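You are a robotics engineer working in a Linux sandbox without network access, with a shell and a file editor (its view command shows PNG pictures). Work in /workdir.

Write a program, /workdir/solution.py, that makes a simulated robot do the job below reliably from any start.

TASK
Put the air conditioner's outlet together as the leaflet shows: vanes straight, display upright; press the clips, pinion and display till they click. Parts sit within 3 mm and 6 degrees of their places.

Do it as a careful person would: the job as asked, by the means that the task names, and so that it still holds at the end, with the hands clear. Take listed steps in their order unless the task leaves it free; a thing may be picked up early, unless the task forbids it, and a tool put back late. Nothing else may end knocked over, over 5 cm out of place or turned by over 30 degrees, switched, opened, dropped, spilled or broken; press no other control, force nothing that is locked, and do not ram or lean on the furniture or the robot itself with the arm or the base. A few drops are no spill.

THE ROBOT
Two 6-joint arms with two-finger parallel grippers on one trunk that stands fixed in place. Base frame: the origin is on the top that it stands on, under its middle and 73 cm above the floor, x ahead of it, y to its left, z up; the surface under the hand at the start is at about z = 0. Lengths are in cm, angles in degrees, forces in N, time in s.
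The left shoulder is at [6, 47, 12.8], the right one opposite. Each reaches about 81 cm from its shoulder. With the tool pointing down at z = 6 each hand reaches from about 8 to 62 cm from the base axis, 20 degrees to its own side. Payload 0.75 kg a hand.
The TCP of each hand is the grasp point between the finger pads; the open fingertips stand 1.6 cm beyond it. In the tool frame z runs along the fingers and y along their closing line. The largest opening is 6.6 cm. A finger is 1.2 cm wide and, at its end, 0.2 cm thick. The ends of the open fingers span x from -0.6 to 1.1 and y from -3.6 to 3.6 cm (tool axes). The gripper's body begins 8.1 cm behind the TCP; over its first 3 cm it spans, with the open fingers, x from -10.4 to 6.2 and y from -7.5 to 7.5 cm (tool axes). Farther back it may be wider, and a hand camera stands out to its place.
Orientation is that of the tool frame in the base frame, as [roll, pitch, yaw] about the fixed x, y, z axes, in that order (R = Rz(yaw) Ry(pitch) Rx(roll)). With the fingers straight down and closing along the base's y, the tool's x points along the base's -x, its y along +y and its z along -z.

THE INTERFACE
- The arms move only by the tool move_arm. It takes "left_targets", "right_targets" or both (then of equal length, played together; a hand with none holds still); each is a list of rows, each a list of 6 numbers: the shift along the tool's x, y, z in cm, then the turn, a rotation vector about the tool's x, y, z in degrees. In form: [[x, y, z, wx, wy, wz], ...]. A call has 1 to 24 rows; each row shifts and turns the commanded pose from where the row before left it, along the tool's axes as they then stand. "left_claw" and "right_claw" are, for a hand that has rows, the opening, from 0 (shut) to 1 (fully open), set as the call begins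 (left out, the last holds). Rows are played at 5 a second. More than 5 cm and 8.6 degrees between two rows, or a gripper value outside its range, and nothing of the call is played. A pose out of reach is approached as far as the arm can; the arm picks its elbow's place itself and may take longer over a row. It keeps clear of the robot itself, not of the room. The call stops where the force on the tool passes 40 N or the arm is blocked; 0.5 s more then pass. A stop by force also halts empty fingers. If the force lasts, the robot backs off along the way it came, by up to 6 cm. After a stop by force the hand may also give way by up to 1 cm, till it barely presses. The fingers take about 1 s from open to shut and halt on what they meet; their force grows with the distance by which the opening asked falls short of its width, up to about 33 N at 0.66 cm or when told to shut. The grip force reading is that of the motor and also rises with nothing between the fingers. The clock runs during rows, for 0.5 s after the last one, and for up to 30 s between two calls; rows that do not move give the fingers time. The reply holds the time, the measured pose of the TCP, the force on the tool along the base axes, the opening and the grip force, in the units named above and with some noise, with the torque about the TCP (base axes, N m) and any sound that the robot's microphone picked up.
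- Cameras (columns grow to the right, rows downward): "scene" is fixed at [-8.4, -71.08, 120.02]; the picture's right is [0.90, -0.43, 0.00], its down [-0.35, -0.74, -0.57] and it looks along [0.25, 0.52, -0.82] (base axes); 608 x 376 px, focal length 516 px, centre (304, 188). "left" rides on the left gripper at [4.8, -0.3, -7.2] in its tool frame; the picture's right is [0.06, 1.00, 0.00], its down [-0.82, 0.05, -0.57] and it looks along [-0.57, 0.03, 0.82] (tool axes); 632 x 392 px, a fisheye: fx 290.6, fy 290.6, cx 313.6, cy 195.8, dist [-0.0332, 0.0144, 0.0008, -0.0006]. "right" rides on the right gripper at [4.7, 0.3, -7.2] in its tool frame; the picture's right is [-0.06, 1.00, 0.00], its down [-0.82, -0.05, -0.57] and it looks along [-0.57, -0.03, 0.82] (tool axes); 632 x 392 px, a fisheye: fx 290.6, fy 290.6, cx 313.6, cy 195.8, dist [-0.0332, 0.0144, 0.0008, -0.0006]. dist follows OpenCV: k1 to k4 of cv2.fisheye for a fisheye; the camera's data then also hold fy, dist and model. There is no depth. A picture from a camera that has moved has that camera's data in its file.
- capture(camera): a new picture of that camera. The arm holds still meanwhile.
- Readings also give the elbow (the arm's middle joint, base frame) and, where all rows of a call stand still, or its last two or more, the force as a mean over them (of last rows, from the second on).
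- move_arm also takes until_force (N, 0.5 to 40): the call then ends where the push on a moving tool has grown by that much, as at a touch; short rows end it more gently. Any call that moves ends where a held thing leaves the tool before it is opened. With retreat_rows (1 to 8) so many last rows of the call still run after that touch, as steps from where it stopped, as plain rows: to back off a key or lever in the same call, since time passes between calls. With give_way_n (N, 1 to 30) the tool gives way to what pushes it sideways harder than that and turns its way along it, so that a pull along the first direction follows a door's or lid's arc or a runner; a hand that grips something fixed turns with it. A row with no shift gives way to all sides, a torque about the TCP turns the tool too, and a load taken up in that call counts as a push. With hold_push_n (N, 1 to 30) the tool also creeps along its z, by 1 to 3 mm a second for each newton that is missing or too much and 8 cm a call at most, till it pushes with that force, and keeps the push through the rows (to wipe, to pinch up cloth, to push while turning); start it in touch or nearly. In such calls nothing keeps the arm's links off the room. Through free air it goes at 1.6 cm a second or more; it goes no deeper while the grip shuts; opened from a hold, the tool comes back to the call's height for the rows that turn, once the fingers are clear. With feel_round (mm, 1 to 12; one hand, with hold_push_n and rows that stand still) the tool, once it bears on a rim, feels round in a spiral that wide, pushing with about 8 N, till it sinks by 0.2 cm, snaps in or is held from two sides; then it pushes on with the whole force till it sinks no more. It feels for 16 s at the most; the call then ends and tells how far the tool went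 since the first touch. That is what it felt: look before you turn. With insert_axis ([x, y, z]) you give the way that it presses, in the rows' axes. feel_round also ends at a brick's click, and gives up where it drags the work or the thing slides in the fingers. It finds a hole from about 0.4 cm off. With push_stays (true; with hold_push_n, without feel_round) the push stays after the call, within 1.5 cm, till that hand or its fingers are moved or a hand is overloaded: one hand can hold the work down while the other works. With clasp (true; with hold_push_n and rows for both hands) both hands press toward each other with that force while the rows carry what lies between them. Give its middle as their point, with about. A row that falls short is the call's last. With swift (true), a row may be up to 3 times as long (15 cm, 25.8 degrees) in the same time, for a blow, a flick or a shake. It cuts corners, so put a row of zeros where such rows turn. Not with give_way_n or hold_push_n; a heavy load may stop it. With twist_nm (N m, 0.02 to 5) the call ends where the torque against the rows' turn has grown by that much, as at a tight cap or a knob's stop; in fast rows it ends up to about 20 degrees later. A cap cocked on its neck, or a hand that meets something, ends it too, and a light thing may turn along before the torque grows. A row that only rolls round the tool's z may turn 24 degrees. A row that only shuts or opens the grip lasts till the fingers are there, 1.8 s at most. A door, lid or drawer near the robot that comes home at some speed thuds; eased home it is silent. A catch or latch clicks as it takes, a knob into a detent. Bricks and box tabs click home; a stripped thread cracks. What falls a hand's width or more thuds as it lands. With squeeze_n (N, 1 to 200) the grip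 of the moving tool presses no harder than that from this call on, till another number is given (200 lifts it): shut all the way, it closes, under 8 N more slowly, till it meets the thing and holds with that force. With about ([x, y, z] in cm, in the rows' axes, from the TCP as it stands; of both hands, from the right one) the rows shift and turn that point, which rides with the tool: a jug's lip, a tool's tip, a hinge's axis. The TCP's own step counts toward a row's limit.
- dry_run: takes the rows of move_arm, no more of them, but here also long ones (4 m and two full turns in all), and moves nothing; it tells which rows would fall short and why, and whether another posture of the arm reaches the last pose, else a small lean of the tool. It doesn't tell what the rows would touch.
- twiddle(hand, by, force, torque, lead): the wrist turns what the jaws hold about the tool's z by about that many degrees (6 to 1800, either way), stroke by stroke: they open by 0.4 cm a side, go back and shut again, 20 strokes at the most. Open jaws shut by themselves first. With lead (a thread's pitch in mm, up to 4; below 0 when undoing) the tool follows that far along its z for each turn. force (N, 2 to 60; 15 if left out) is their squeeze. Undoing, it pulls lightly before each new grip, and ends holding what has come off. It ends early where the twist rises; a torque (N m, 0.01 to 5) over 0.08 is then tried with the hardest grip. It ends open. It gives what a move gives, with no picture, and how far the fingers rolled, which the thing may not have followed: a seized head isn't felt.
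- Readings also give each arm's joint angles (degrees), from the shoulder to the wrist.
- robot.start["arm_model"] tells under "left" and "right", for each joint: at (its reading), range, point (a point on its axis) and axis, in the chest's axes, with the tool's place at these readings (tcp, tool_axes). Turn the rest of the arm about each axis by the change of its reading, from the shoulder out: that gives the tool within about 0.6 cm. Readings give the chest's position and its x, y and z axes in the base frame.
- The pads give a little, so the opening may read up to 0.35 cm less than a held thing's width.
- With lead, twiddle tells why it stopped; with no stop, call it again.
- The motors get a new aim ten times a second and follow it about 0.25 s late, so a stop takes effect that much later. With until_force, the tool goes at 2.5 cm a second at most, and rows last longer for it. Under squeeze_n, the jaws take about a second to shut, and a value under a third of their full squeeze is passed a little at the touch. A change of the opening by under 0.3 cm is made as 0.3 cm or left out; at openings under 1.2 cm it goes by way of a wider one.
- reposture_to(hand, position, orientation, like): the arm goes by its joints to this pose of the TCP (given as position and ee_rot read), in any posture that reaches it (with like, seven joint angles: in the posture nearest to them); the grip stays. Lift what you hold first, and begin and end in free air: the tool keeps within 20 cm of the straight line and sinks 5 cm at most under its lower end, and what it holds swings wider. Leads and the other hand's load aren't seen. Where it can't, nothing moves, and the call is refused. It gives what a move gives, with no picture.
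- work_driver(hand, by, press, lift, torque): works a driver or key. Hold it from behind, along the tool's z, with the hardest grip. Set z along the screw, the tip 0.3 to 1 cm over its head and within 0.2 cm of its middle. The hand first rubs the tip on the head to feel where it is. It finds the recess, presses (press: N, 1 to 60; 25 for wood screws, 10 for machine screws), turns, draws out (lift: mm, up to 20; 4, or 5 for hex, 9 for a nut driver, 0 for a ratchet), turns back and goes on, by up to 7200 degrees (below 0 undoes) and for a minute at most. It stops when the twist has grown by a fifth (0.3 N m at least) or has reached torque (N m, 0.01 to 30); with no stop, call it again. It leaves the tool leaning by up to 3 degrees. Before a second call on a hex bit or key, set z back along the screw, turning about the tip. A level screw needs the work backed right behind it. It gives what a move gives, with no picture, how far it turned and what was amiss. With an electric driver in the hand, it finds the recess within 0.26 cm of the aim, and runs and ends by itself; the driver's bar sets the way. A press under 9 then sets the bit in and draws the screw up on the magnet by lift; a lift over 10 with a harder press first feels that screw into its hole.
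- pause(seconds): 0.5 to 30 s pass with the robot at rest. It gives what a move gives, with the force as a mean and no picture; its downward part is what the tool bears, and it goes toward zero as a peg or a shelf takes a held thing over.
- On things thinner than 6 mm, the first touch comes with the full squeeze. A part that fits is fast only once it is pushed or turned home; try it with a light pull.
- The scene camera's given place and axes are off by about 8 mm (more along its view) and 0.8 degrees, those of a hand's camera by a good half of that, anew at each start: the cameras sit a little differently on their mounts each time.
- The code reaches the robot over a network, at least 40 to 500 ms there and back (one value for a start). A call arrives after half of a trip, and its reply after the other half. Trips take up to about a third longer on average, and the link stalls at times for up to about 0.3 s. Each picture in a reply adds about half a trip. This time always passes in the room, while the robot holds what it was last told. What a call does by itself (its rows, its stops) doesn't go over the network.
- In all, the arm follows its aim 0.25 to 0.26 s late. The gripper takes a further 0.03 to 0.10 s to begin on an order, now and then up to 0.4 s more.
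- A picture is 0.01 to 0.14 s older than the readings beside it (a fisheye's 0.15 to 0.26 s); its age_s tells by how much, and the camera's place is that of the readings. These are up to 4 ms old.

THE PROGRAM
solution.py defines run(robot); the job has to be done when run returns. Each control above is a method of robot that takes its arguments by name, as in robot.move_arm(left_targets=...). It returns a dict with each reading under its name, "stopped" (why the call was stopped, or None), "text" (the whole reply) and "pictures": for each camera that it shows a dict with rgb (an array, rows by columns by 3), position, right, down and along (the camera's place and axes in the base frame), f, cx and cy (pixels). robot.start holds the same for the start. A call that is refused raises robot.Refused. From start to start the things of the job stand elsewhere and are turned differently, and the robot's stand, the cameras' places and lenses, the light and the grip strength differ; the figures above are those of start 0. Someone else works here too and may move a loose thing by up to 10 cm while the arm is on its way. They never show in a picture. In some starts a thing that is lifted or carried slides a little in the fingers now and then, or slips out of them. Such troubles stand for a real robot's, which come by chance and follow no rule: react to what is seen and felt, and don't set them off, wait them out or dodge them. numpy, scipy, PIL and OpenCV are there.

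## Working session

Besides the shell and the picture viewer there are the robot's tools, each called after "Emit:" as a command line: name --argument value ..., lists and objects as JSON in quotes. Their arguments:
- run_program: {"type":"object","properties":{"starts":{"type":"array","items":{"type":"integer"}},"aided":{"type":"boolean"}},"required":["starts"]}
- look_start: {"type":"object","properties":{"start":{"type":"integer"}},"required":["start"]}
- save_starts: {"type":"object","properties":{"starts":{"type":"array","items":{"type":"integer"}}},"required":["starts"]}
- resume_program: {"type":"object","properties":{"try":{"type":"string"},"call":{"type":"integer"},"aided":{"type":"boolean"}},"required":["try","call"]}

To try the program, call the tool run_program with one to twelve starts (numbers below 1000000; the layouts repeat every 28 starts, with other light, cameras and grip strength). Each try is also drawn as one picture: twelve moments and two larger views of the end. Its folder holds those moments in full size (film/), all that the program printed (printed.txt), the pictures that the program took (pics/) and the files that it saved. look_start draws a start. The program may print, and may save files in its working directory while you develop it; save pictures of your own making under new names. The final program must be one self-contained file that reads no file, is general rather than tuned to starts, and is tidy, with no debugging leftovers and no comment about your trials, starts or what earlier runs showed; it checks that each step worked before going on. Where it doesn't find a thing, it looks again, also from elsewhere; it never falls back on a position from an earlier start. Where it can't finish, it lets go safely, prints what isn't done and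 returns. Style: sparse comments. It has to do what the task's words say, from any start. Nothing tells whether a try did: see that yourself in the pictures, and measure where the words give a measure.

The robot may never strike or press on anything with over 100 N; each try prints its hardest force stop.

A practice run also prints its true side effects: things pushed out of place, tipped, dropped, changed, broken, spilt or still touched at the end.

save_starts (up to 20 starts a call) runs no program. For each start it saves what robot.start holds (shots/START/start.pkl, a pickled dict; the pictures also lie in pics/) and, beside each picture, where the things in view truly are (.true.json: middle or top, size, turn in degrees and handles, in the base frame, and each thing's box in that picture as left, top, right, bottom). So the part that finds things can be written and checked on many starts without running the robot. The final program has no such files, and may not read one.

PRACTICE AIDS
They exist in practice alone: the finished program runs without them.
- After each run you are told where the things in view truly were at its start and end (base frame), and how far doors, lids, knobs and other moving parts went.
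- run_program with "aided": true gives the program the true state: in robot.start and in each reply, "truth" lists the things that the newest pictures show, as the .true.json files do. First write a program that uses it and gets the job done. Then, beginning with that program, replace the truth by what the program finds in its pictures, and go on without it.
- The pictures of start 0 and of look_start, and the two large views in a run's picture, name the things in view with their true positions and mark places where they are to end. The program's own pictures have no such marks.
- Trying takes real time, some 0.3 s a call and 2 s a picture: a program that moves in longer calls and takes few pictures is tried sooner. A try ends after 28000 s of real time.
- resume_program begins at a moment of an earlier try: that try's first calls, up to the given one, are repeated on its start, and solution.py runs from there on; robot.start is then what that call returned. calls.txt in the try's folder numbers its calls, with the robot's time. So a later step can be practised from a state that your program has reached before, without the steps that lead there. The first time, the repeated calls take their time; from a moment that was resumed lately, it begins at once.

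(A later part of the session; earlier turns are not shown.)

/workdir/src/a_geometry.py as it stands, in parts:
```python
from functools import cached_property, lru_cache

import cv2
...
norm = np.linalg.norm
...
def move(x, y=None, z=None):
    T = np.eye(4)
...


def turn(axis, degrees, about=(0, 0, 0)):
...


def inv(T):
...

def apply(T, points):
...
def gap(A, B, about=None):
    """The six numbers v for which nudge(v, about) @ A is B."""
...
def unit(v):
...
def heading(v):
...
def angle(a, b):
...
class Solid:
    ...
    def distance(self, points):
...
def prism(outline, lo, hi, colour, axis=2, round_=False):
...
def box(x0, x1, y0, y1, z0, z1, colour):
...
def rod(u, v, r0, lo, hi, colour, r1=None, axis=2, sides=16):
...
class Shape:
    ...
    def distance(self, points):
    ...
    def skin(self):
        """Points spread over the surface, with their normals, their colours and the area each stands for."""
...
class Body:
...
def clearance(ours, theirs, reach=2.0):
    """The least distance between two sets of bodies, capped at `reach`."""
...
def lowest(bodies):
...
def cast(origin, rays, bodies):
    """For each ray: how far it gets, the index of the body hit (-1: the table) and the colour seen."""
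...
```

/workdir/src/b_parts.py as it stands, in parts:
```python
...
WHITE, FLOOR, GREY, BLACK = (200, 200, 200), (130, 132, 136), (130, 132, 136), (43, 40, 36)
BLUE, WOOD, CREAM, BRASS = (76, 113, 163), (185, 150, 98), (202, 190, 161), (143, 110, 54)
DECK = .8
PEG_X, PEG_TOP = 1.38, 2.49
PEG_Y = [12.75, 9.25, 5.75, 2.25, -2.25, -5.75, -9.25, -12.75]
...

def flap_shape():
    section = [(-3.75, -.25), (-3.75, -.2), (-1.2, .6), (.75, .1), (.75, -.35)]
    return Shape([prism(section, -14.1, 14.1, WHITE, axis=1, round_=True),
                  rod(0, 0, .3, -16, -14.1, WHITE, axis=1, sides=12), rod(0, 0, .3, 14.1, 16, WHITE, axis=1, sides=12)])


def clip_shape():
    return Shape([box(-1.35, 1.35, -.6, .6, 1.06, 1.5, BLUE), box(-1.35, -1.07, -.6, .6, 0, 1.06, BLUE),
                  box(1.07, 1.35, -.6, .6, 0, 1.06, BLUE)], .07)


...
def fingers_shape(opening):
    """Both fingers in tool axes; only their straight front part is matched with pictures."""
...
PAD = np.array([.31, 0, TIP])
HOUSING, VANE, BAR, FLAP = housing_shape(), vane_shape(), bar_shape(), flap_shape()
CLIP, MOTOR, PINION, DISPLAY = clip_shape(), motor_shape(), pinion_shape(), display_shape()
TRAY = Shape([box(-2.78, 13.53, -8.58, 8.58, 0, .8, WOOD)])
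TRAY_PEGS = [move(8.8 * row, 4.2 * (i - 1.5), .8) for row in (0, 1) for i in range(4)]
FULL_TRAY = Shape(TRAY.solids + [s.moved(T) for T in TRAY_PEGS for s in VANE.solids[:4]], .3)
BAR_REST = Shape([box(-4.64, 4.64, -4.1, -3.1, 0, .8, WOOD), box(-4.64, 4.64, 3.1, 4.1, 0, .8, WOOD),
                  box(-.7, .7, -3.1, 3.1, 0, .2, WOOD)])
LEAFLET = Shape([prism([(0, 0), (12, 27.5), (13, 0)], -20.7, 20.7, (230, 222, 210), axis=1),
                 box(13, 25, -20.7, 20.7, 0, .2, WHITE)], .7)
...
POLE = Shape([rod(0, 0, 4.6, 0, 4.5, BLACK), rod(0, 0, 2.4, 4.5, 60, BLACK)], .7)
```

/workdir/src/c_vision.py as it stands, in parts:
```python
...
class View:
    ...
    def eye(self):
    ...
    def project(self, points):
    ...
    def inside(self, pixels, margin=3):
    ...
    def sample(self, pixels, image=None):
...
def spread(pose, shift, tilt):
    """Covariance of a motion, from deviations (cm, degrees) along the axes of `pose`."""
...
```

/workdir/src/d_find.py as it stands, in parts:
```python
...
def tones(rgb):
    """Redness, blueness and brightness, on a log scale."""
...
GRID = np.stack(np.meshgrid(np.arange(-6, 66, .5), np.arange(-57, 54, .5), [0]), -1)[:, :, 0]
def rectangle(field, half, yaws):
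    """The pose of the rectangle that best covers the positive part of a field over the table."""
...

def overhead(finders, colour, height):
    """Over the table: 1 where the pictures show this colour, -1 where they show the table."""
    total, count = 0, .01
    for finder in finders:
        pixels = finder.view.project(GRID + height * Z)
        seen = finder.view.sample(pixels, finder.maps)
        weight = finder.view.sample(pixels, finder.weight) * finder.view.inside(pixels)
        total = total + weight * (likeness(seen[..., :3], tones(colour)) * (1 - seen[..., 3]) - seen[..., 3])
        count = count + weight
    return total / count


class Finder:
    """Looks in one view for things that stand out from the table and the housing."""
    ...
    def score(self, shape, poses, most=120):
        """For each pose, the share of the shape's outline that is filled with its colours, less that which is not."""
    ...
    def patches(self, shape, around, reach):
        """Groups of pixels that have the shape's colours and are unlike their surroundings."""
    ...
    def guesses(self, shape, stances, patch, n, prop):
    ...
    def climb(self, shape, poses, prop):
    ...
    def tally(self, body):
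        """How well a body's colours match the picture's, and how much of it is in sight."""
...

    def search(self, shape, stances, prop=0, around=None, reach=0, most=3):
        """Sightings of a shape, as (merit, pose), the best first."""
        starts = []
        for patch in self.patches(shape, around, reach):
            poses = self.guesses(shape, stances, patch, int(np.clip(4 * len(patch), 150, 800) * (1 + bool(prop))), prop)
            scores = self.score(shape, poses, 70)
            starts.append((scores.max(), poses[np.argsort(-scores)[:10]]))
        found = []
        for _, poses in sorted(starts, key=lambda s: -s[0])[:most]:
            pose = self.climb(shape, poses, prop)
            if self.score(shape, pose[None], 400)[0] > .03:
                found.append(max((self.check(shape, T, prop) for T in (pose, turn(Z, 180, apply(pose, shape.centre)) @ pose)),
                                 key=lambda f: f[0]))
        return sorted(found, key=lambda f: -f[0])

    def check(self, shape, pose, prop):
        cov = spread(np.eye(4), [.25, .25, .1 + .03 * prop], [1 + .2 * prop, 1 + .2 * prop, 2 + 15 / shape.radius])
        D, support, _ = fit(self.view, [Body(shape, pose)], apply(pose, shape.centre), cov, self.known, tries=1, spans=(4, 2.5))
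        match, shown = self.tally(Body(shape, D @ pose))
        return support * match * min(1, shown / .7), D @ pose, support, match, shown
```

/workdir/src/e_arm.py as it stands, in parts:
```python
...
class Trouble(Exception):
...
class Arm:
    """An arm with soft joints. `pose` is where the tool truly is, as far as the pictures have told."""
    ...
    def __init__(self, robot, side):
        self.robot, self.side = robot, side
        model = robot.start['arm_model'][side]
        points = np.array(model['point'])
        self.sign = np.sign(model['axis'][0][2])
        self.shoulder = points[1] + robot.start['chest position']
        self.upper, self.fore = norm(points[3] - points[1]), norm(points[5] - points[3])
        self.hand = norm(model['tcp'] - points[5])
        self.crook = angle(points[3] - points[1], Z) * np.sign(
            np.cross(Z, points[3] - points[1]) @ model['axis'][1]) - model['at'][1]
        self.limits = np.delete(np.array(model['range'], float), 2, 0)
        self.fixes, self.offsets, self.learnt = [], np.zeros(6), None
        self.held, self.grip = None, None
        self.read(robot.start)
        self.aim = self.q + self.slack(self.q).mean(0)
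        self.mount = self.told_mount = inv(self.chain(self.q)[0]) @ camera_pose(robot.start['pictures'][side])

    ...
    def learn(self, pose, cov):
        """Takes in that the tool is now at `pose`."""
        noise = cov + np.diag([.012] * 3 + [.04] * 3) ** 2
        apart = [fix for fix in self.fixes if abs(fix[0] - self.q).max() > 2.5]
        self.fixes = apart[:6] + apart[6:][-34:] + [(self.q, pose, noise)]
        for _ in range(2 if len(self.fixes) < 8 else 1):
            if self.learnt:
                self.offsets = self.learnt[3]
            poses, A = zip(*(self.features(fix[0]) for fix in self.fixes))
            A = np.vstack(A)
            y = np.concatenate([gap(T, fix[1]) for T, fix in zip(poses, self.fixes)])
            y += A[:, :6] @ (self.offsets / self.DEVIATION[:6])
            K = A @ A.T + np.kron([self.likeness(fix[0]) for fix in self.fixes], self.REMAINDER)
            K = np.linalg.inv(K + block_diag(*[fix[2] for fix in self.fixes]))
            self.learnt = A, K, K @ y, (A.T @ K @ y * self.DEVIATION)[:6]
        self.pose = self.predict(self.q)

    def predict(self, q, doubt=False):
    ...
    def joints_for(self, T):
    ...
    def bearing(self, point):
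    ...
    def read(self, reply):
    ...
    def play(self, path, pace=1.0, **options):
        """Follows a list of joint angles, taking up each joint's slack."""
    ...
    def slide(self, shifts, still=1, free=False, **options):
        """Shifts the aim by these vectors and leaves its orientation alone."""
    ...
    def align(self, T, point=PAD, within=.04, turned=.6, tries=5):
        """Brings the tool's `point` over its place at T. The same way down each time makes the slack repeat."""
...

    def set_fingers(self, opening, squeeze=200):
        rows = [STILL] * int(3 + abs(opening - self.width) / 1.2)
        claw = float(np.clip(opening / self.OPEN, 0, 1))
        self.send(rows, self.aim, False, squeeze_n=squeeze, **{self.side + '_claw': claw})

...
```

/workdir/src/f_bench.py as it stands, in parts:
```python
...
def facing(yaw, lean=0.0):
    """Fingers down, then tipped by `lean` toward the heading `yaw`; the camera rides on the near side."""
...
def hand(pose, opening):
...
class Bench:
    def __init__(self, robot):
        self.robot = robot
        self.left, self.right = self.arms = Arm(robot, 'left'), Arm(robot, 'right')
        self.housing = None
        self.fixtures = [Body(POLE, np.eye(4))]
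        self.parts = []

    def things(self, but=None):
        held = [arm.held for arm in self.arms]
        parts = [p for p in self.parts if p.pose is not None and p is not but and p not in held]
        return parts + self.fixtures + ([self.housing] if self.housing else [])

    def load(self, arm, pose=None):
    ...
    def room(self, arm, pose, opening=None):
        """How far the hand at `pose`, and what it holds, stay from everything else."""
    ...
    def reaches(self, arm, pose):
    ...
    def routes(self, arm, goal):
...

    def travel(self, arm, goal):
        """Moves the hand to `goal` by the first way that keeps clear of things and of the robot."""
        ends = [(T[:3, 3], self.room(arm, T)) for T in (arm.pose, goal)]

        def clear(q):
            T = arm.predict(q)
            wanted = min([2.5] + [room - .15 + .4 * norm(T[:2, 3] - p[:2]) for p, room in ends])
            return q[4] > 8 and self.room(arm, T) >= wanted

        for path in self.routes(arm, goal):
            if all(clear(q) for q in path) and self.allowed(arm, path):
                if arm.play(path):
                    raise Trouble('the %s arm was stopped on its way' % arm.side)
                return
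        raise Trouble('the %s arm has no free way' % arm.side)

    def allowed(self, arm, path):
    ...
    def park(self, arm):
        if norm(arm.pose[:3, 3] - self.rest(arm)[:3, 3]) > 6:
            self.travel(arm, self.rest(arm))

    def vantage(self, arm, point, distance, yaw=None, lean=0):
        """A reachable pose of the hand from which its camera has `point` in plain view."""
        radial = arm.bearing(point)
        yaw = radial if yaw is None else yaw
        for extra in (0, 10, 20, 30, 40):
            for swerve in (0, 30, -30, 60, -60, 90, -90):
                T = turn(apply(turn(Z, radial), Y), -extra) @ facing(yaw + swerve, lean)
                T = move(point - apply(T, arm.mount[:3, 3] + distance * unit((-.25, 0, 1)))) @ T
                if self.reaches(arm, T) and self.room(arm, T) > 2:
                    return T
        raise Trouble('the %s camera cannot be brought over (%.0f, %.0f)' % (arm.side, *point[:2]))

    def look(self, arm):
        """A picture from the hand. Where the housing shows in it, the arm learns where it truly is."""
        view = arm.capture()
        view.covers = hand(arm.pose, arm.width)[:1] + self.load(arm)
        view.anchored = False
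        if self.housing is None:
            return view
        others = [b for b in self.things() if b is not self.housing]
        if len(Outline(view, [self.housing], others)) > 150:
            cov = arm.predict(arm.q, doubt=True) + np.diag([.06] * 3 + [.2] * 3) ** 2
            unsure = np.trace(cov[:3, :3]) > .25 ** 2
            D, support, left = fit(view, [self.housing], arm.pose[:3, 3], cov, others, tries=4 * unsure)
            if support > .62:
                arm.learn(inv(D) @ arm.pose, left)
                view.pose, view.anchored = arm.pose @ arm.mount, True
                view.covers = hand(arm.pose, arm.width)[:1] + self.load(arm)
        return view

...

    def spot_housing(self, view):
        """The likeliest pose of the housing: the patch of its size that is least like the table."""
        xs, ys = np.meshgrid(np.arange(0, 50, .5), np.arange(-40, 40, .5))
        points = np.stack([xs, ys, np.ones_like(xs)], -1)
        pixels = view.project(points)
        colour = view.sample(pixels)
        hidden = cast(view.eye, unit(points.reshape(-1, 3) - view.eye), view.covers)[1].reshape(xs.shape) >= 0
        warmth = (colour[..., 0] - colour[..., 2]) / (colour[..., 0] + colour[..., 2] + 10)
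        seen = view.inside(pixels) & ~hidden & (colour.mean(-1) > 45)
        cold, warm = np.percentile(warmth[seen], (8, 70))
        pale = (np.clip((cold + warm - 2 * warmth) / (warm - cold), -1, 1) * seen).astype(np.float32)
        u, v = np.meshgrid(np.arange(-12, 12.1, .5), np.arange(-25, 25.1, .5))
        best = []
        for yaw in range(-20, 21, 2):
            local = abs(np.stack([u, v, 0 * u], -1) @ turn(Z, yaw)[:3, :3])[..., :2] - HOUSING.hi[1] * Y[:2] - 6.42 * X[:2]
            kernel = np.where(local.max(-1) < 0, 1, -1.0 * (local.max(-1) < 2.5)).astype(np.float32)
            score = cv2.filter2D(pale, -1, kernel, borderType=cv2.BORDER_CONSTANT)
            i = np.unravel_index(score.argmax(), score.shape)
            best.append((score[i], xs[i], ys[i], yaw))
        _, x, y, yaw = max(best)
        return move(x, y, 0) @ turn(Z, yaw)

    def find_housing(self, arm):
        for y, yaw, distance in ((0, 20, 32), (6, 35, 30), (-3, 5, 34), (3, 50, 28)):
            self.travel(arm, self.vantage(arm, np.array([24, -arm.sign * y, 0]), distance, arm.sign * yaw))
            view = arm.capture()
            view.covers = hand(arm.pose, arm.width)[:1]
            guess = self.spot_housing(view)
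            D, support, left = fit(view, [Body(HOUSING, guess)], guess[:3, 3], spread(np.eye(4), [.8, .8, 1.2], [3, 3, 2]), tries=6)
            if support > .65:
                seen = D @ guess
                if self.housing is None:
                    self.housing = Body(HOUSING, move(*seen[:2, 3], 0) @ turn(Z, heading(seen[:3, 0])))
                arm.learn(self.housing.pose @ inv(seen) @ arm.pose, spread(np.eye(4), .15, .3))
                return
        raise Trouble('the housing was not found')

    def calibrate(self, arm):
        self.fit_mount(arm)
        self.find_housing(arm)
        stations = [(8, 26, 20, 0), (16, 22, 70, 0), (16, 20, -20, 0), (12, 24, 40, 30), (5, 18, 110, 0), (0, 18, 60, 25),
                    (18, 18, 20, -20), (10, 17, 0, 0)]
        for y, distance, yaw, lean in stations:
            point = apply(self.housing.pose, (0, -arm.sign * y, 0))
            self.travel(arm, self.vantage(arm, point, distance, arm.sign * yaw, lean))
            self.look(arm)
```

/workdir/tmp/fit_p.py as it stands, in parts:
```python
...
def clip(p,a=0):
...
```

View /workdir/tmp/m.png

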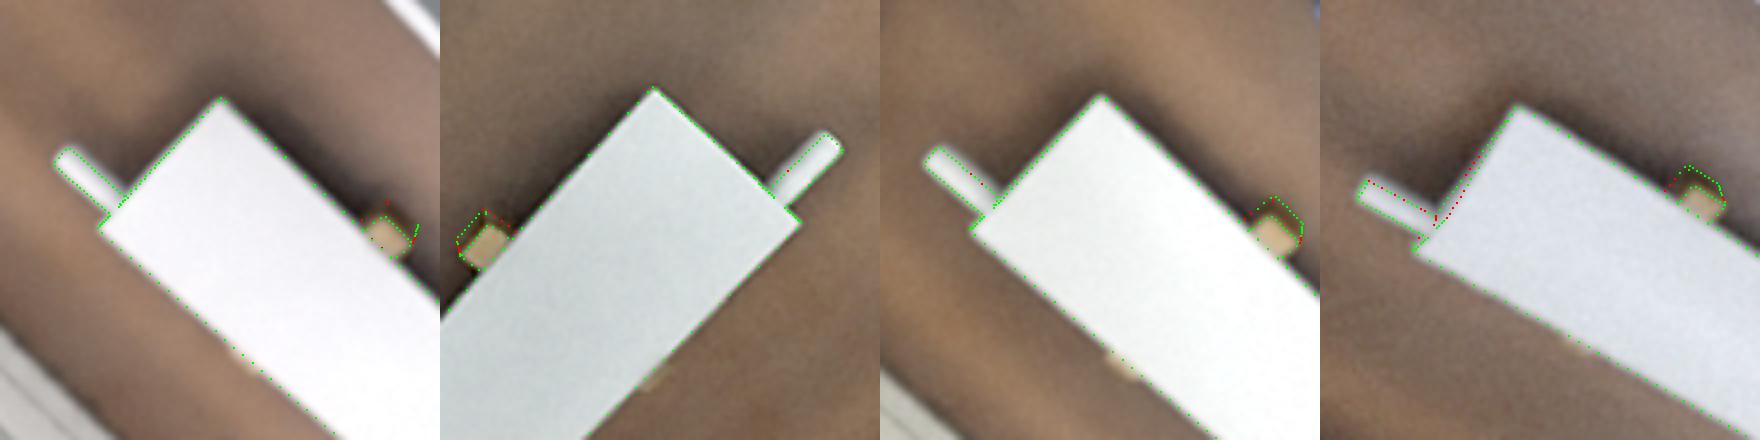

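```bash
cd /workdir && export OMP_NUM_THREADS=1 OPENBLAS_NUM_THREADS=1 && python3 - <<'E'
p='src/b_parts.py'; s=open(p).read()
a=s.index("def flap_shape"); b=s.index("def clip_shape")
s=s[:a]+'''def flap_shape():
    section = [(-3.69, -.24), (-3.69, -.15), (-2.4, .4), (-.8, .66), (.2, .5), (.8, .08), (.8, -.2), (-1, -.35)]
    return Shape([prism(section, -14.13, 14.13, WHITE, axis=1, round_=True),
                  rod(0, 0, .28, -16, -14.1, WHITE, axis=1, sides=12), rod(0, 0, .28, 14.1, 16, WHITE, axis=1, sides=12)])


'''+s[b:]
a=s.index("BAR_REST = "); b=s.index("LEAFLET = ")
s=s[:a]+'''BAR_REST = Shape([box(-4.5, 4.5, -4, -3, 0, 1.2, WOOD), box(-4.5, 4.5, 3, 4, 0, 1.2, WOOD), box(-.7, .7, -3, 3, 0, .45, WOOD)])
FLAP_REST = Shape([box(-4.25, .95, y - .5, y + .5, 0, 1.1, WOOD) for y in (-9, 9)])
'''+s[b:]
s+='''ARM_BASE = Shape([rod(0, 0, 10.2, 0, 1, BLACK), rod(0, 0, 6.6, 1, 9.5, BLACK), rod(0, 0, 4.8, 9.5, 18, BLACK)], .7)


class Kind:
    """A sort of part: how it is first found lying, which turns leave it alike, and where it can be pinched.

    A pinch is a point, a closing axis, a width and a cost. The first `fitting` of them serve to put it in its place.
    """

    def __init__(self, name, shape, usual, twins, pinches, fitting=1, prop=0):
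        self.name, self.shape, self.twins, self.prop = name, shape, [np.eye(4), *twins], prop
        self.usual = np.array(usual), np.ones(len(usual)) / len(usual)
        self.pinches, self.fitting = pinches, fitting

    @cached_property
    def grasps(self):
        """Poses of the tool on the part, each with its width, its cost and whether it serves for fitting."""
        found = []
        for i, (point, axis, width, cost) in enumerate(self.pinches):
            down = -Z if abs(axis[2]) < .5 else X
            for pitch, sign, shallow in product(range(-180, 180, 5), (1, -1), (0, .3, .6)):
                G = np.eye(4)
                G[:3, :3] = turn(axis, pitch)[:3, :3] @ np.c_[np.cross(sign * axis, down), sign * axis, down]
                G[:3, 3] = point - G[:3, :3] @ (PAD + (shallow - .5) * Z)
                if self.shape.distance(apply(G, fingers_shape(round(width + .15, 2)).points[::9])).min() > -.03:
                    found.append(Grasp(G, width, cost + 5 * shallow, i < self.fitting and abs(pitch) <= 30))
        return found


Grasp = namedtuple('Grasp', 'pose width cost fitting')
UPRIGHT, HALF_TURN = [np.eye(4)], [turn(Z, 180)]
VANES = Kind('vane', VANE, UPRIGHT, [], [((.1, 0, 3.8), Y, .24, 0), ((.2, 0, 4), X, 3.15, 3)])
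BARS = Kind('link bar', BAR, UPRIGHT * 2 + [turn(Y, 96)], HALF_TURN,
            [((0, 0, 1.45), X, .9, 0), ((0, 0, 1.45), Y, 1.28, 1)], fitting=2, prop=8)
FLAPS = Kind('flap', FLAP, UPRIGHT, [], [((-1.445, y, -.15), X, 4.49, abs(y) / 3) for y in (0, -3, 3)], fitting=3, prop=3)
CLIPS = Kind('clip', CLIP, [turn(X, 90)], HALF_TURN, [((0, 0, .95), X, 2.7, 0), ((0, 0, 1.2), Y, 1.2, 2)])
MOTORS = Kind('motor', MOTOR, UPRIGHT, [], [((0, 0, 1.55), Y, 2.8, 0)] + [((0, 0, 1.3), apply(turn(Z, a), Y), 2.8, 1.5) for a in (-30, 30)]
              + [((-.4, 0, 1.2), X, 3.61, 3)], fitting=3)
PINIONS = Kind('pinion', PINION, UPRIGHT, [turn(Z, a) for a in range(30, 360, 30)],
               [((0, 0, 1.25), apply(turn(Z, a), Y), 2.16, 0) for a in range(0, 180, 15)], fitting=12)
DISPLAYS = Kind('display', DISPLAY, UPRIGHT, [], [((0, 0, 1.6), Y, 3.2, 0), ((0, 0, 1.6), X, 5.6, 3)])


class Part(Body):
    def __init__(self, kind):
        super().__init__(kind.shape, None)
        self.kind, self.seat, self.fallen = kind, None, False
'''
open(p,'w').write(s)
p='src/a_geometry.py'; s=open(p).read()
s=s.replace("from functools import cached_property, lru_cache\n","from collections import namedtuple\nfrom functools import cached_property, lru_cache\nfrom itertools import product\n")
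open(p,'w').write(s)

p='src/d_find.py'; s=open(p).read()
s=s.replace('''def overhead(finders, colour, height):
    """Over the table: 1 where the pictures show this colour, -1 where they show the table."""''','''def overhead(finders, colour, height):
    """Over the table: 1 where the pictures show this colour, -1 where they show bare table."""''')
a=s.index("    def search(self")
s=s[:a]+'''    def search(self, shape, stances, prop=0, around=None, reach=0, most=3):
        """Sightings of a shape, the best first."""
        starts = []
        for patch in self.patches(shape, around, reach):
            poses = self.guesses(shape, stances, patch, int(np.clip(4 * len(patch), 150, 800) * (1 + bool(prop))), prop)
            scores = self.score(shape, poses, 70)
            starts.append((scores.max(), poses[np.argsort(-scores)[:10]]))
        found = []
        for _, poses in sorted(starts, key=lambda s: -s[0])[:most]:
            pose = self.climb(shape, poses, prop)
            if self.score(shape, pose[None], 400)[0] > .03:
                found.append(self.check(shape, pose, prop))
                if found[-1].merit > .25:
                    found[-1] = max(found[-1], self.check(shape, turn(Z, 180, found[-1].middle) @ found[-1].pose, prop))
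        return sorted(found, reverse=True)

    def check(self, shape, pose, prop=0, shift=.25):
        """Fits a shape near a pose, and says how well the picture bears it out."""
        cov = spread(np.eye(4), [shift, shift, .1 + .05 * prop], [1 + .2 * prop, 1 + .2 * prop, 2 + 15 / shape.radius])
        D, support, _ = fit(self.view, [Body(shape, pose)], apply(pose, shape.centre), cov, self.known, tries=1, spans=(4, 2.5))
        body = Body(shape, D @ pose)
        match, shown = self.tally(body)
        sunk = min(lowest([body]), clearance([body], self.known[:1]))
        return Sighting(body, support * match * min(1, shown / .6) * np.clip(1.6 + 2 * sunk, .5, 1), shown)


class Sighting:
    def __init__(self, body, merit, shown):
        self.pose, self.middle, self.merit, self.shown = body.pose, body.middle, merit, shown

    def __lt__(self, other):
        return self.merit < other.merit
'''
open(p,'w').write(s)

p='src/e_arm.py'; s=open(p).read()
s=s.replace("self.held, self.grip = None, None\n","self.held, self.grip, self.tints = None, None, []\n")
s=s.replace('''        self.fixes = apart[:6] + apart[6:][-34:] + [(self.q, pose, noise)]
        for _ in''','''        self.fixes = apart[:6] + apart[6:][-34:] + [(self.q, pose, noise)]
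        self.digest()

    def digest(self):
        for _ in''')
s=s.replace("self.learnt = A, K, K @ y, (A.T @ K @ y * self.DEVIATION)[:6]","self.learnt = A, K, K @ y, A.T @ K @ y * self.DEVIATION").replace("self.offsets = self.learnt[3]\n","self.offsets = self.learnt[3][:6]\n")
open(p,'w').write(s)

p='src/f_bench.py'; s=open(p).read()
s=s.replace("self.fixtures = [Body(POLE, np.eye(4))]","self.fixtures = [Body(POLE, np.eye(4))] + [Body(ARM_BASE, move(*arm.shoulder[:2], 0)) for arm in self.arms]\n        self.leaflet = Body(LEAFLET, move(42, 0, 0))")
s=s.replace("return parts + self.fixtures + ([self.housing] if self.housing else [])","return [*filter(None, [self.housing]), *parts, *self.fixtures, self.leaflet]")
a=s.index("    def vantage"); b=s.index("    def look")
s=s[:a]+'''    def overlook(self, arm, point, distance, yaw=None, lean=0):
        """Brings the hand to where its camera has `point` in plain view."""
        radial, attempts = arm.bearing(point), 0
        yaw = radial if yaw is None else yaw
        for extra, swerve in product((0, 10, 20, 30, 40), (0, 30, -30, 60, -60, 90, -90)):
            T = turn(apply(turn(Z, radial), Y), -extra) @ facing(yaw + swerve, lean)
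            T = move(point - apply(T, arm.mount[:3, 3] + distance * unit((-.25, 0, 1)))) @ T
            if attempts < 8 and self.reaches(arm, T) and self.room(arm, T) > 1.5:
                attempts += 1
                path = self.route(arm, T)
                if path:
                    return self.follow(arm, path)
        raise Trouble('the %s camera cannot be brought over (%.0f, %.0f)' % (arm.side, *point[:2]))

'''+s[b:]
s=s.replace('''    def travel(self, arm, goal):
        """Moves the hand to `goal` by the first way that keeps clear of things and of the robot."""''','''    def route(self, arm, goal):
        """The first way to `goal` that keeps clear of things and of the robot."""''')
s=s.replace('''        for path in self.routes(arm, goal):
            if all(clear(q) for q in path) and self.allowed(arm, path):
                if arm.play(path):
                    raise Trouble('the %s arm was stopped on its way' % arm.side)
                return
        raise Trouble('the %s arm has no free way' % arm.side)
''','''        return next((path for path in self.routes(arm, goal) if all(map(clear, path)) and self.allowed(arm, path)), None)

    def follow(self, arm, path):
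        if path is None:
            raise Trouble('the %s arm has no free way' % arm.side)
        if arm.play(path):
            raise Trouble('the %s arm was stopped on its way' % arm.side)

    def travel(self, arm, goal):
        other = self.arms[arm is self.left]
        if min(-other.sign * (other.pose[1, 3] - T[1, 3]) for T in (goal, arm.pose)) < 34:
            self.park(other)
        self.follow(arm, self.route(arm, goal))
''')
s=s.replace('''            self.travel(arm, self.rest(arm))
''','''            self.follow(arm, self.route(arm, self.rest(arm)))
''')
s=s.replace('''        radial, attempts = arm.bearing(point), 0
''','''        self.park(self.arms[arm is self.left])
        radial, attempts = arm.bearing(point), 0
''')
s=s.replace('''        other = self.arms[arm is self.left]
        if min(-other.sign * (other.pose[1, 3] - T[1, 3]) for T in (goal, arm.pose)) < 34:
            self.park(other)
''','''        self.park(self.arms[arm is self.left])
''')
s=s.replace('''                view.covers = hand(arm.pose, arm.width)[:1] + self.load(arm)
        return view
''','''                view.covers = hand(arm.pose, arm.width)[:1] + self.load(arm)
                if len(arm.tints) < 6:
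                    arm.tints.append(self.tint(view))
        return view

    def tint(self, view):
        """The camera's colour cast, from how it shows the housing."""
        points = apply(self.housing.pose, HOUSING.skin[0][HOUSING.skin[1][:, 2] > .9])
        pixels = view.project(points)
        _, which, colour = cast(view.eye, unit(points - view.eye), self.things() + view.covers)
        shown = view.inside(pixels) & (which == 0)
        return np.median(tones(view.sample(pixels[shown])) - tones(colour[shown]), 0) * (1, 1, 0)
''')
s=s.replace("self.travel(arm, self.vantage(arm, np.array([24, -arm.sign * y, 0]), distance, arm.sign * yaw))","self.overlook(arm, np.array([24, -arm.sign * y, 0]), distance, arm.sign * yaw)")
a=s.index("    def spot_housing"); b=s.index("    def find_housing")
s=s[:a]+'''    def spot_housing(self, view):
        """The likeliest pose of the housing: the patch of its size that is least like the table."""
        points = GRID + Z
        pixels = view.project(points)
        colour = view.sample(pixels)
        hidden = cast(view.eye, unit(points.reshape(-1, 3) - view.eye), view.covers)[1].reshape(GRID.shape[:2]) >= 0
        warmth = (colour[..., 0] - colour[..., 2]) / (colour[..., 0] + colour[..., 2] + 10)
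        seen = view.inside(pixels) & ~hidden & (colour.mean(-1) > 45) & (abs(GRID - (25, 0, 0)) < (25, 40, 1)).all(-1)
        cold, warm = np.percentile(warmth[seen], (8, 70))
        return rectangle(np.clip((cold + warm - 2 * warmth) / (warm - cold), -1, 1) * seen, (6.42, 20.2), range(-20, 21, 2))

'''+s[b:]
s=s.replace('''            point = apply(self.housing.pose, (0, -arm.sign * y, 0))
            self.travel(arm, self.vantage(arm, point, distance, arm.sign * yaw, lean))
            self.look(arm)
''','''            with suppress(Trouble):
                self.overlook(arm, apply(self.housing.pose, (0, -arm.sign * y, 0)), distance, arm.sign * yaw, lean)
                self.look(arm)
        if len(arm.fixes) < 4:
            raise Trouble('the %s arm could not be calibrated' % arm.side)

    def settle_frame(self):
        """Shifts all that is known so that the arms' bases stand where the robot says they do."""
        a, b = (arm.shoulder + arm.learnt[3][10:13] for arm in self.arms)
        told = (self.left.shoulder + self.right.shoulder) / 2
        W = move(*told[:2], 0) @ turn(Z, 90 - heading(a - b)) @ move(*-(a + b)[:2] / 2, 0)
        self.housing.pose = W @ self.housing.pose
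        for arm in self.arms:
            arm.fixes = [(q, W @ pose, noise) for q, pose, noise in arm.fixes]
            arm.digest()
''')
open(p,'w').write(s)
p='src/a_geometry.py'; s=open(p).read()
s=s.replace("from functools import","from contextlib import suppress\nfrom functools import")
open(p,'w').write(s)
E
cat > src/g_scout.py <<'E'


# ---------------------------------------------------------------- knowing where things are

class Scout(Bench):
    def finder(self, arm, view, but=None):
        return Finder(view, np.median(arm.tints, 0), self.housing, self.things(but)[1:])

    def nearer(self, point):
        return min(self.arms, key=lambda arm: norm(point[:2] - arm.shoulder[:2]))

    def tour(self, origin, swerve=0):
        """Looks over the table, outward from `origin`; yields each arm and view."""
        x, y = GRID[..., 0], GRID[..., 1]
        unseen = (x > -2) & (y < 44)
        while True:
            clear = np.min([b.distance(GRID.reshape(-1, 3) + .1 * Z) for b in (*self.fixtures[:3], self.leaflet)], 0)
            unseen &= clear.reshape(x.shape) > .5
            gain = cv2.blur(unseen.astype(np.float32), (45, 45)) * unseen
            if gain.max() < .06:
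                return
            point = GRID.reshape(-1, 3)[(gain / (25 + norm(GRID - origin, axis=-1)) ** 2).argmax()]
            unseen &= norm(GRID - point, axis=-1) > 5
            arm = self.nearer(point)
            try:
                self.overlook(arm, point, 28, arm.bearing(point) + swerve, 5)
            except Trouble:
                continue
            view = self.look(arm)
            rays = GRID.reshape(-1, 3) - view.eye
            plain = (cast(view.eye, unit(rays), view.covers + self.fixtures[:3])[1] < 0) & (norm(rays, axis=1) < 38)
            plain = plain.reshape(x.shape) & view.inside(view.project(GRID), 6)
            unseen &= cv2.erode(plain.astype(np.uint8), np.ones((7, 7), np.uint8)) == 0
            yield arm, view

    def survey(self):
        """Finds the leaflet, the rests, the tray and every part."""
        views = list(self.tour(np.array([25, -70, 0])))
        flap, = (p for p in self.parts if p.kind is FLAPS)
        self.leaflet.pose = move(100, 0, 0)
        finders = [self.finder(*v) for v in views]
        self.assign(flap, [s for f in finders for s in f.search(FLAP, FLAPS.usual, FLAPS.prop, most=2)])
        paper = overhead([self.finder(*v) for v in views], (170, 162, 150), 0)
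        paper = np.where(GRID[..., 0] > self.housing.middle[0] + 8, np.minimum(3 * paper + 1.5, 1), 0)
        if flap.pose is not None:
            paper[flap.distance(GRID.reshape(-1, 3) + flap.middle * Z).reshape(paper.shape) < 1] = -1
            self.fixtures.append(Body(FLAP_REST, move(*flap.pose[:2, 3], 0) @ turn(Z, heading(flap.pose[:3, 0]))))
        self.leaflet.pose = rectangle(paper, (12, 20.7), range(-20, 21)) @ move(-12.2, 0, 0)
        finders = [self.finder(*v) for v in views]
        rest = max((s for f in finders for s in f.search(BAR_REST, VANES.usual, most=2)), default=None)
        if rest and rest.merit > .5:
            self.fixtures.append(Body(BAR_REST, rest.pose))
        self.find_tray(rectangle(overhead(finders, WOOD, .8), (8.15, 8.58), range(-90, 90, 3)))
        finders = [self.finder(*v) for v in views]
        for kind in (DISPLAYS, MOTORS, PINIONS, CLIPS, BARS):
            sightings = [s for f in finders for s in f.search(kind.shape, kind.usual, kind.prop)]
            for part in self.parts:
                if part.kind is kind:
                    self.assign(part, sightings)

    def find_tray(self, guess):
        arm = self.nearer(guess[:3, 3])
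        for swerve in (0, 50, -50):
            self.overlook(arm, guess[:3, 3], 30, arm.bearing(guess[:3, 3]) + swerve)
            finder = self.finder(arm, self.look(arm))
            middle = rectangle(overhead([finder], WOOD, .8), (8.15, 8.58), range(-90, 90, 3))
            best = max(finder.check(FULL_TRAY, T @ turn(Z, a) @ move(-TRAY.centre[0], 0, 0), shift=.5)
                       for a in (0, 90, 180, 270) for T in (guess, middle))
            if best.merit > .45:
                self.tray = Body(TRAY, best.pose)
                self.fixtures.append(self.tray)
                for part, peg in zip((p for p in self.parts if p.kind is VANES), TRAY_PEGS):
                    part.pose = best.pose @ peg
                return
            guess = middle
        raise Trouble('the tray of vanes was not found')

    def assign(self, part, sightings):
        """Takes the best of the sightings for the part. Doubtful ones are looked at from close by."""
        tried = []
        for sighting in sorted(sightings, reverse=True):
            others = [p.middle for p in self.parts if p.kind is part.kind and p.pose is not None]
            if sighting.merit < .3 or len(tried) > 3:
                break
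            if any(norm((sighting.middle - p)[:2]) < .4 * part.shape.radius + .6 for p in others + tried):
                continue
            part.pose = sighting.pose
            if sighting.merit > (.9 if part.kind.prop or part.fallen else .68) or self.inspect(part):
                return True
            tried.append(sighting.middle)
            part.pose = None
        return False

    def inspect(self, part, swerve=0):
        """Looks at a part from close by; says whether it is there."""
        arm = self.nearer(part.middle)
        try:
            self.overlook(arm, part.middle, 16 + .6 * part.shape.radius, arm.bearing(part.middle) + swerve)
        except Trouble:
            return False
        return self.track(arm, self.look(arm), part, .5)

    def track(self, arm, view, part, shift=.3):
        """Finds the part again in a view, at or near where it was."""
        finder = self.finder(arm, view, part)
        prop = max(part.kind.prop, 5 * part.fallen)
        best = finder.check(part.shape, part.pose, prop, shift)
        if best.merit < .68 and part.seat is None:
            stances = part.shape.stances if part.fallen else part.kind.usual
            best = max([best, *finder.search(part.shape, stances, prop, part.middle, 13 + part.shape.radius)])
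        if best.merit > .5:
            part.pose = best.pose
        return best.merit > .5

    def seek(self, part, origin):
        """Searches the table for a part that is not where it should be."""
        part.pose, part.seat, part.fallen = None, None, True
        for swerve in (0, 70):
            for arm, view in self.tour(origin, swerve):
                finder = self.finder(arm, view)
                sightings = finder.search(part.shape, part.kind.usual, part.kind.prop)
                if self.assign(part, sightings + finder.search(part.shape, part.shape.stances, 8)):
                    return
        raise Trouble('a %s was not found' % part.kind.name)
E
cat > src/h_hands.py <<'E'


# ---------------------------------------------------------------- picking up and putting down

LEANS = (-36, 48)


def lean_of(T):
    """How far the tool leans about its closing axis (camera side down: positive), and how far that axis is off level."""
    return np.degrees(np.arctan2(-T[2, 0], -T[2, 2])), np.degrees(np.arcsin(np.clip(abs(T[2, 1]), 0, 1)))


class Handler(Scout):
    def strain(self, arm, T, width, part, spare):
        """How awkward it is for the hand to come down to T with `spare` more opening; None if it can't."""
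        q = arm.joints_for(T)
        if not (self.reaches(arm, T) and self.reaches(arm, move(4 * Z) @ T)):
            return None
        things, least = self.things(part), 1.0
        for rise in (0, 1.2, 3):
            fingers, palm = hand(move(rise * Z) @ T, round(min(width + spare, arm.OPEN), 1))
            least = min(least, lowest([fingers]) + .05, clearance([fingers], things, 1.0),
                        lowest([palm]) - .6, clearance([palm], things) - .8)
            if least < .12:
                return None
        return (abs(q[5]) / 110) ** 2 + (abs(q[3]) / 60) ** 2 + max(55 - q[2], 0) / 12 + max(.5 - least, 0) * 5

    def direct(self, part, target, arms):
        """The best way to take a part from where it lies straight to `target`: an arm, a grasp and the pose it ends in."""
        options = []
        for grasp, twin, arm in product(part.kind.grasps, part.kind.twins, arms):
            if grasp.fitting:
                (a, askew), (b, _) = lean_of(part.pose @ grasp.pose), lean_of(target @ twin @ grasp.pose)
                if LEANS[0] < a < LEANS[1] and askew < 25:
                    cost = grasp.cost + abs(a) / 30 + abs(b) / 6 + self.mishaps[arm, id(grasp)]
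                    options.append((cost, arm, grasp, target @ twin))
        best, taking = (np.inf, None), {}
        for cost, arm, grasp, end in sorted(options, key=lambda o: o[0]):
            if cost < best[0] and norm(end[:2, 3] - arm.shoulder[:2]) < 72:
                if (arm, id(grasp)) not in taking:
                    taking[arm, id(grasp)] = self.strain(arm, part.pose @ grasp.pose, grasp.width, part, 1.0)
                first = taking[arm, id(grasp)]
                second = None if first is None else self.strain(arm, end @ grasp.pose, grasp.width, part, .5)
                if second is not None and cost + first / 2 + second < best[0]:
                    best = cost + first / 2 + second, (arm, grasp, end)
        return best[1]

    def hover(self, arm, T, part):
        """The pose over T from which the open fingers clear everything."""
        for rise in np.arange(2, 9, .5):
            above = move(rise * Z) @ T
            if self.room(arm, above, arm.OPEN) > .9 and lowest(hand(above, arm.OPEN)) > part.middle[2] + 1.5:
                break
        return above

    def pick(self, arm, part, grasp):
        """Takes hold of a part and lifts it. Returns False if it turned out to lie otherwise than was thought."""
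        for _ in range(3):
            before = part.pose
            self.travel(arm, self.hover(arm, part.pose @ grasp.pose, part))
            if arm.width < arm.OPEN - .3:
                arm.set_fingers(arm.OPEN)
            if not self.track(arm, self.look(arm), part):
                if not self.inspect(part, 40):
                    self.seek(part, part.middle)
                return False
            part.pose = min((part.pose @ twin for twin in part.kind.twins), key=lambda T: norm(gap(before, T)[3:]))
            moved = gap(before, part.pose, apply(before, part.shape.centre))
            if norm(moved[:3]) > 2.5 or norm(moved[3:]) > 15:
                return False
            if norm(moved[:3]) < .7:
                break
        goal = part.pose @ grasp.pose
        spare = next((s for s in (1.8, 1.3, 1.0, .7) if self.strain(arm, goal, grasp.width, part, s) is not None), .7)
        arm.set_fingers(grasp.width + spare)
        clear = move((apply(part.pose, part.shape.corners)[:, 2].max() + .4 - lowest(hand(goal, arm.width)[:1])) * Z) @ goal
        arm.align(clear, within=.09, turned=1.5, tries=2)
        if arm.sink(goal[2, 3]) > .25:
            arm.slide([Z] * 3, free=True)
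            raise Trouble('the fingers could not get round the ' + part.kind.name)
        arm.set_fingers(0)
        arm.held, arm.grip, part.seat = part, inv(arm.pose) @ part.pose, None
        arm.grip = move(-apply(arm.grip @ grasp.pose, PAD)[1] * Y) @ arm.grip
        arm.slide([.15 * Z, .25 * Z, .4 * Z, .6 * Z, .8 * Z, .8 * Z], free=True)
        return True

    def feel_grip(self, arm, view, loose=1.0):
        """Finds how the part sits in the fingers."""
        view.covers = hand(arm.pose, arm.width)[:1]
        cov = spread(arm.pose, np.multiply([.15, .05, .15], loose), np.multiply([1.5, 3, 1.5], loose))
        D, support, _ = fit(view, self.load(arm), apply(arm.pose, PAD), cov, self.things(), tries=2, spans=(6, 4, 2.5))
        if support > .5:
            arm.grip = inv(arm.pose) @ D @ arm.pose @ arm.grip
        return support

    def let_go(self, arm, spare=.7):
        part = arm.held
        part.pose, arm.held = arm.pose @ arm.grip, None
        arm.set_fingers(min(arm.width + spare + .3, arm.OPEN))
        rise = apply(part.pose, part.shape.corners)[:, 2].max() + 1.5 - lowest(hand(arm.pose, arm.width)[:1])
        arm.slide([.2 * Z, .3 * Z] + [rise / 4 * Z] * 4, free=True)
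E
python3 - <<'E'
p='/workdir/src/e_arm.py'; s=open(p).read()
s=s.replace('''    def set_fingers''','''    def sink(self, height, step=.3):
        """Goes straight down till the tool is at this height. Returns by how much it fell short."""
        for _ in range(2):
            way = self.pose[2, 3] - height
            if way > .06 and self.slide([-way / (1 + way // step) * Z] * int(1 + way // step)):
                break
            if self.pose[2, 3] - height > .3:
                break
        return self.pose[2, 3] - height

    def set_fingers''')
open(p,'w').write(s)
p='/workdir/src/f_bench.py'; s=open(p).read()
s=s.replace("        self.parts = []\n","        self.parts = [Part(kind) for kind in [VANES] * 8 + [BARS, BARS, FLAPS, CLIPS, CLIPS, MOTORS, PINIONS, DISPLAYS]]\n        self.tray, self.mishaps = None, Counter()\n")
open(p,'w').write(s)
p='/workdir/src/a_geometry.py'; s=open(p).read()
s=s.replace("import namedtuple","import Counter, namedtuple")
open(p,'w').write(s)
E
cat > debug.py <<'E'
import pickle,time,traceback,os
np.set_printoptions(suppress=True,precision=2,linewidth=200)
NAMES={id(globals()[n]):n for n in 'HOUSING VANE BAR FLAP CLIP MOTOR PINION DISPLAY FULL_TRAY BAR_REST'.split()}
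DBG=dict(n=-1,calls=0,views=[],fits={},bench=None,quiet=False)
def _cap(self,f=Arm.capture):
    v=f(self); DBG['n']+=1; v.number=DBG['n']; v.side=self.side; v.width=self.width; DBG['views'].append(v); v.fits=[]; return v
Arm.capture=_cap
def fit(view,bodies,about,cov,*a,f=fit,**k):
    r=f(view,bodies,about,cov,*a,**k); n=NAMES.get(id(bodies[0].shape),'F')
    view.fits.append((n,inv(view.pose)@r[0]@bodies[0].pose,r[1])); return r
def _look(self,arm,f=Bench.look):
    DBG['bench']=self; before=arm.predict(arm.q); v=f(self,arm)
    if v.fits:
        n,T,s=v.fits[0]; seen=self.housing.pose@inv(T)@inv(arm.mount); p=apply(arm.pose,PAD)
        print('[%d %s H %.2f d%s r%.2f]'%(v.number,arm.side[0],s,10*gap(before,arm.pose,p)[:3],10*norm(gap(seen,arm.pose,p)[:3])))
    else: print('[%d %s]'%(v.number,arm.side[0]))
    return v
Bench.look=_look
def _send(self,rows,aim,free=True,f=Arm.send,**o):
    r=f(self,rows,aim,free,**o); DBG['calls']+=1
    snd={k:v for k,v in self.reply.items() if 'sound' in k or 'heard' in k or 'micro' in k}
    if r or snd: print('   SEND',self.side,r,snd)
    return r
Arm.send=_send
def _check(self,shape,pose,prop=0,shift=.25,f=Finder.check):
    s=f(self,shape,pose,prop,shift)
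    if DBG.get('checks'): print('     check',NAMES.get(id(shape)),'%.2f sup %.2f shown %.2f'%(s.merit,self.view.fits[-1][2],s.shown),gap(pose,s.pose,s.middle))
    return s
Finder.check=_check
def _track(self,arm,view,part,shift=.3,f=Scout.track):
    DBG['checks']=True; r=f(self,arm,view,part,shift); DBG['checks']=False; return r
Scout.track=_track
def _grip(self,arm,view,loose=1.0,f=Handler.feel_grip):
    g=arm.grip; r=f(self,arm,view,loose); print('     grip %.2f'%r,gap(g,arm.grip,PAD),'w %.2f'%arm.width); return r
Handler.feel_grip=_grip
def dump():
    b=DBG['bench']; out=[]
    for v in DBG['views']:
        out.append(dict(n=v.number,side=v.side,width=v.width,pose=v.pose,tool=v.pose@inv(getattr(b,v.side).mount),tag='',fits=v.fits,pic=dict(rgb=cv2.imencode('.png',v.rgb)[1],f=v.focal[0],fy=v.focal[1],cx=v.centre[0],cy=v.centre[1],dist=v.dist,model='fisheye')))
    pickle.dump(dict(H=b.housing.pose,views=out,tints={a.side:np.median(a.tints,0) for a in b.arms if a.tints},parts=[(p.kind.name,p.pose) for p in b.parts],fixtures=[f.pose for f in b.fixtures],leaflet=b.leaflet.pose),open('log.pkl','wb'))
    print('cpu %.0f calls %d pics %d'%(time.process_time(),DBG['calls'],len(out)))
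def run(robot,f=run):
    try: f(robot)
    except Exception: traceback.print_exc(file=__import__('sys').stdout)
    finally: dump()
E
cat > tmp/t4.py <<'E'
def run(robot):
    b=Handler(robot)
    for arm in b.arms: b.calibrate(arm)
    b.settle_frame(); print('H',b.housing.pose[:3,3],heading(b.housing.pose[:3,0]))
    b.survey()
    for p in b.parts: print(p.kind.name,None if p.pose is None else (p.middle,round(heading(p.pose[:3,0])),round(angle(p.pose[:3,2],Z))))
    print('leaflet',b.leaflet.pose[:3,3],len(b.fixtures),'cpu',time.process_time())
    for i in range(3):
        part=b.parts[i]; target=b.housing.pose@move(PEG_X,PEG_Y[i],DECK)
        for _ in range(3):
            arm,grasp,end=b.direct(part,target,b.arms); print('plan',arm.side,lean_of(end@grasp.pose),grasp.cost)
            if b.pick(arm,part,grasp): break
        print('picked',arm.width,arm.reply['left_gripper_force']); b.feel_grip(arm,b.look(arm))
        b.travel(arm,move(3*Z)@end@inv(arm.grip))
        for k in range(4):
            b.feel_grip(arm,b.look(arm))
            goal=move(2.05*Z)@end@inv(arm.grip); miss=gap(arm.pose,goal,(arm.pose@arm.grip)[:3,3]); print('   miss',miss)
            if norm(miss[:2])<.04 and abs(miss[2])<.2: break
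            n=DBG['calls']; ok=arm.align(goal,arm.grip[:3,3],.03); print('   align',ok,DBG['calls']-n,gap(arm.pose,goal,(arm.pose@arm.grip)[:3,3]))
        for z in (1.7,1.3,.9,.5,.1,-.1):
            r=arm.sink((end@inv(arm.grip))[2,3]+z); print('   sink',z,'%.2f'%r,gap(end,arm.pose@arm.grip),arm.force)
            if r>.25: break
        b.feel_grip(arm,b.look(arm)); print(arm.reply['text'][-600:] if i==0 else '')
        b.let_go(arm); b.track(arm,b.look(arm),part); print('   ends',gap(end,part.pose))
    b.overlook(arm,apply(b.housing.pose,(0,8,0)),25)
E
python3 build.py tmp/t4.py debug.py && python3 -c "
exec(open('dev.py').read())
for k in (VANES,BARS,FLAPS,CLIPS,MOTORS,PINIONS,DISPLAYS):
    t=time.time(); print(k.name,len(k.grasps),sum(g.fitting for g in k.grasps),time.time()-t)
"
```

```text
vane 749 78 0.12923765182495117
link bar 740 156 0.11007928848266602
flap 1296 234 0.12988662719726562
clip 864 78 0.08678984642028809
motor 1651 234 0.2281956672668457
pinion 5184 936 0.488300085067749
display 864 78 0.08372807502746582
```

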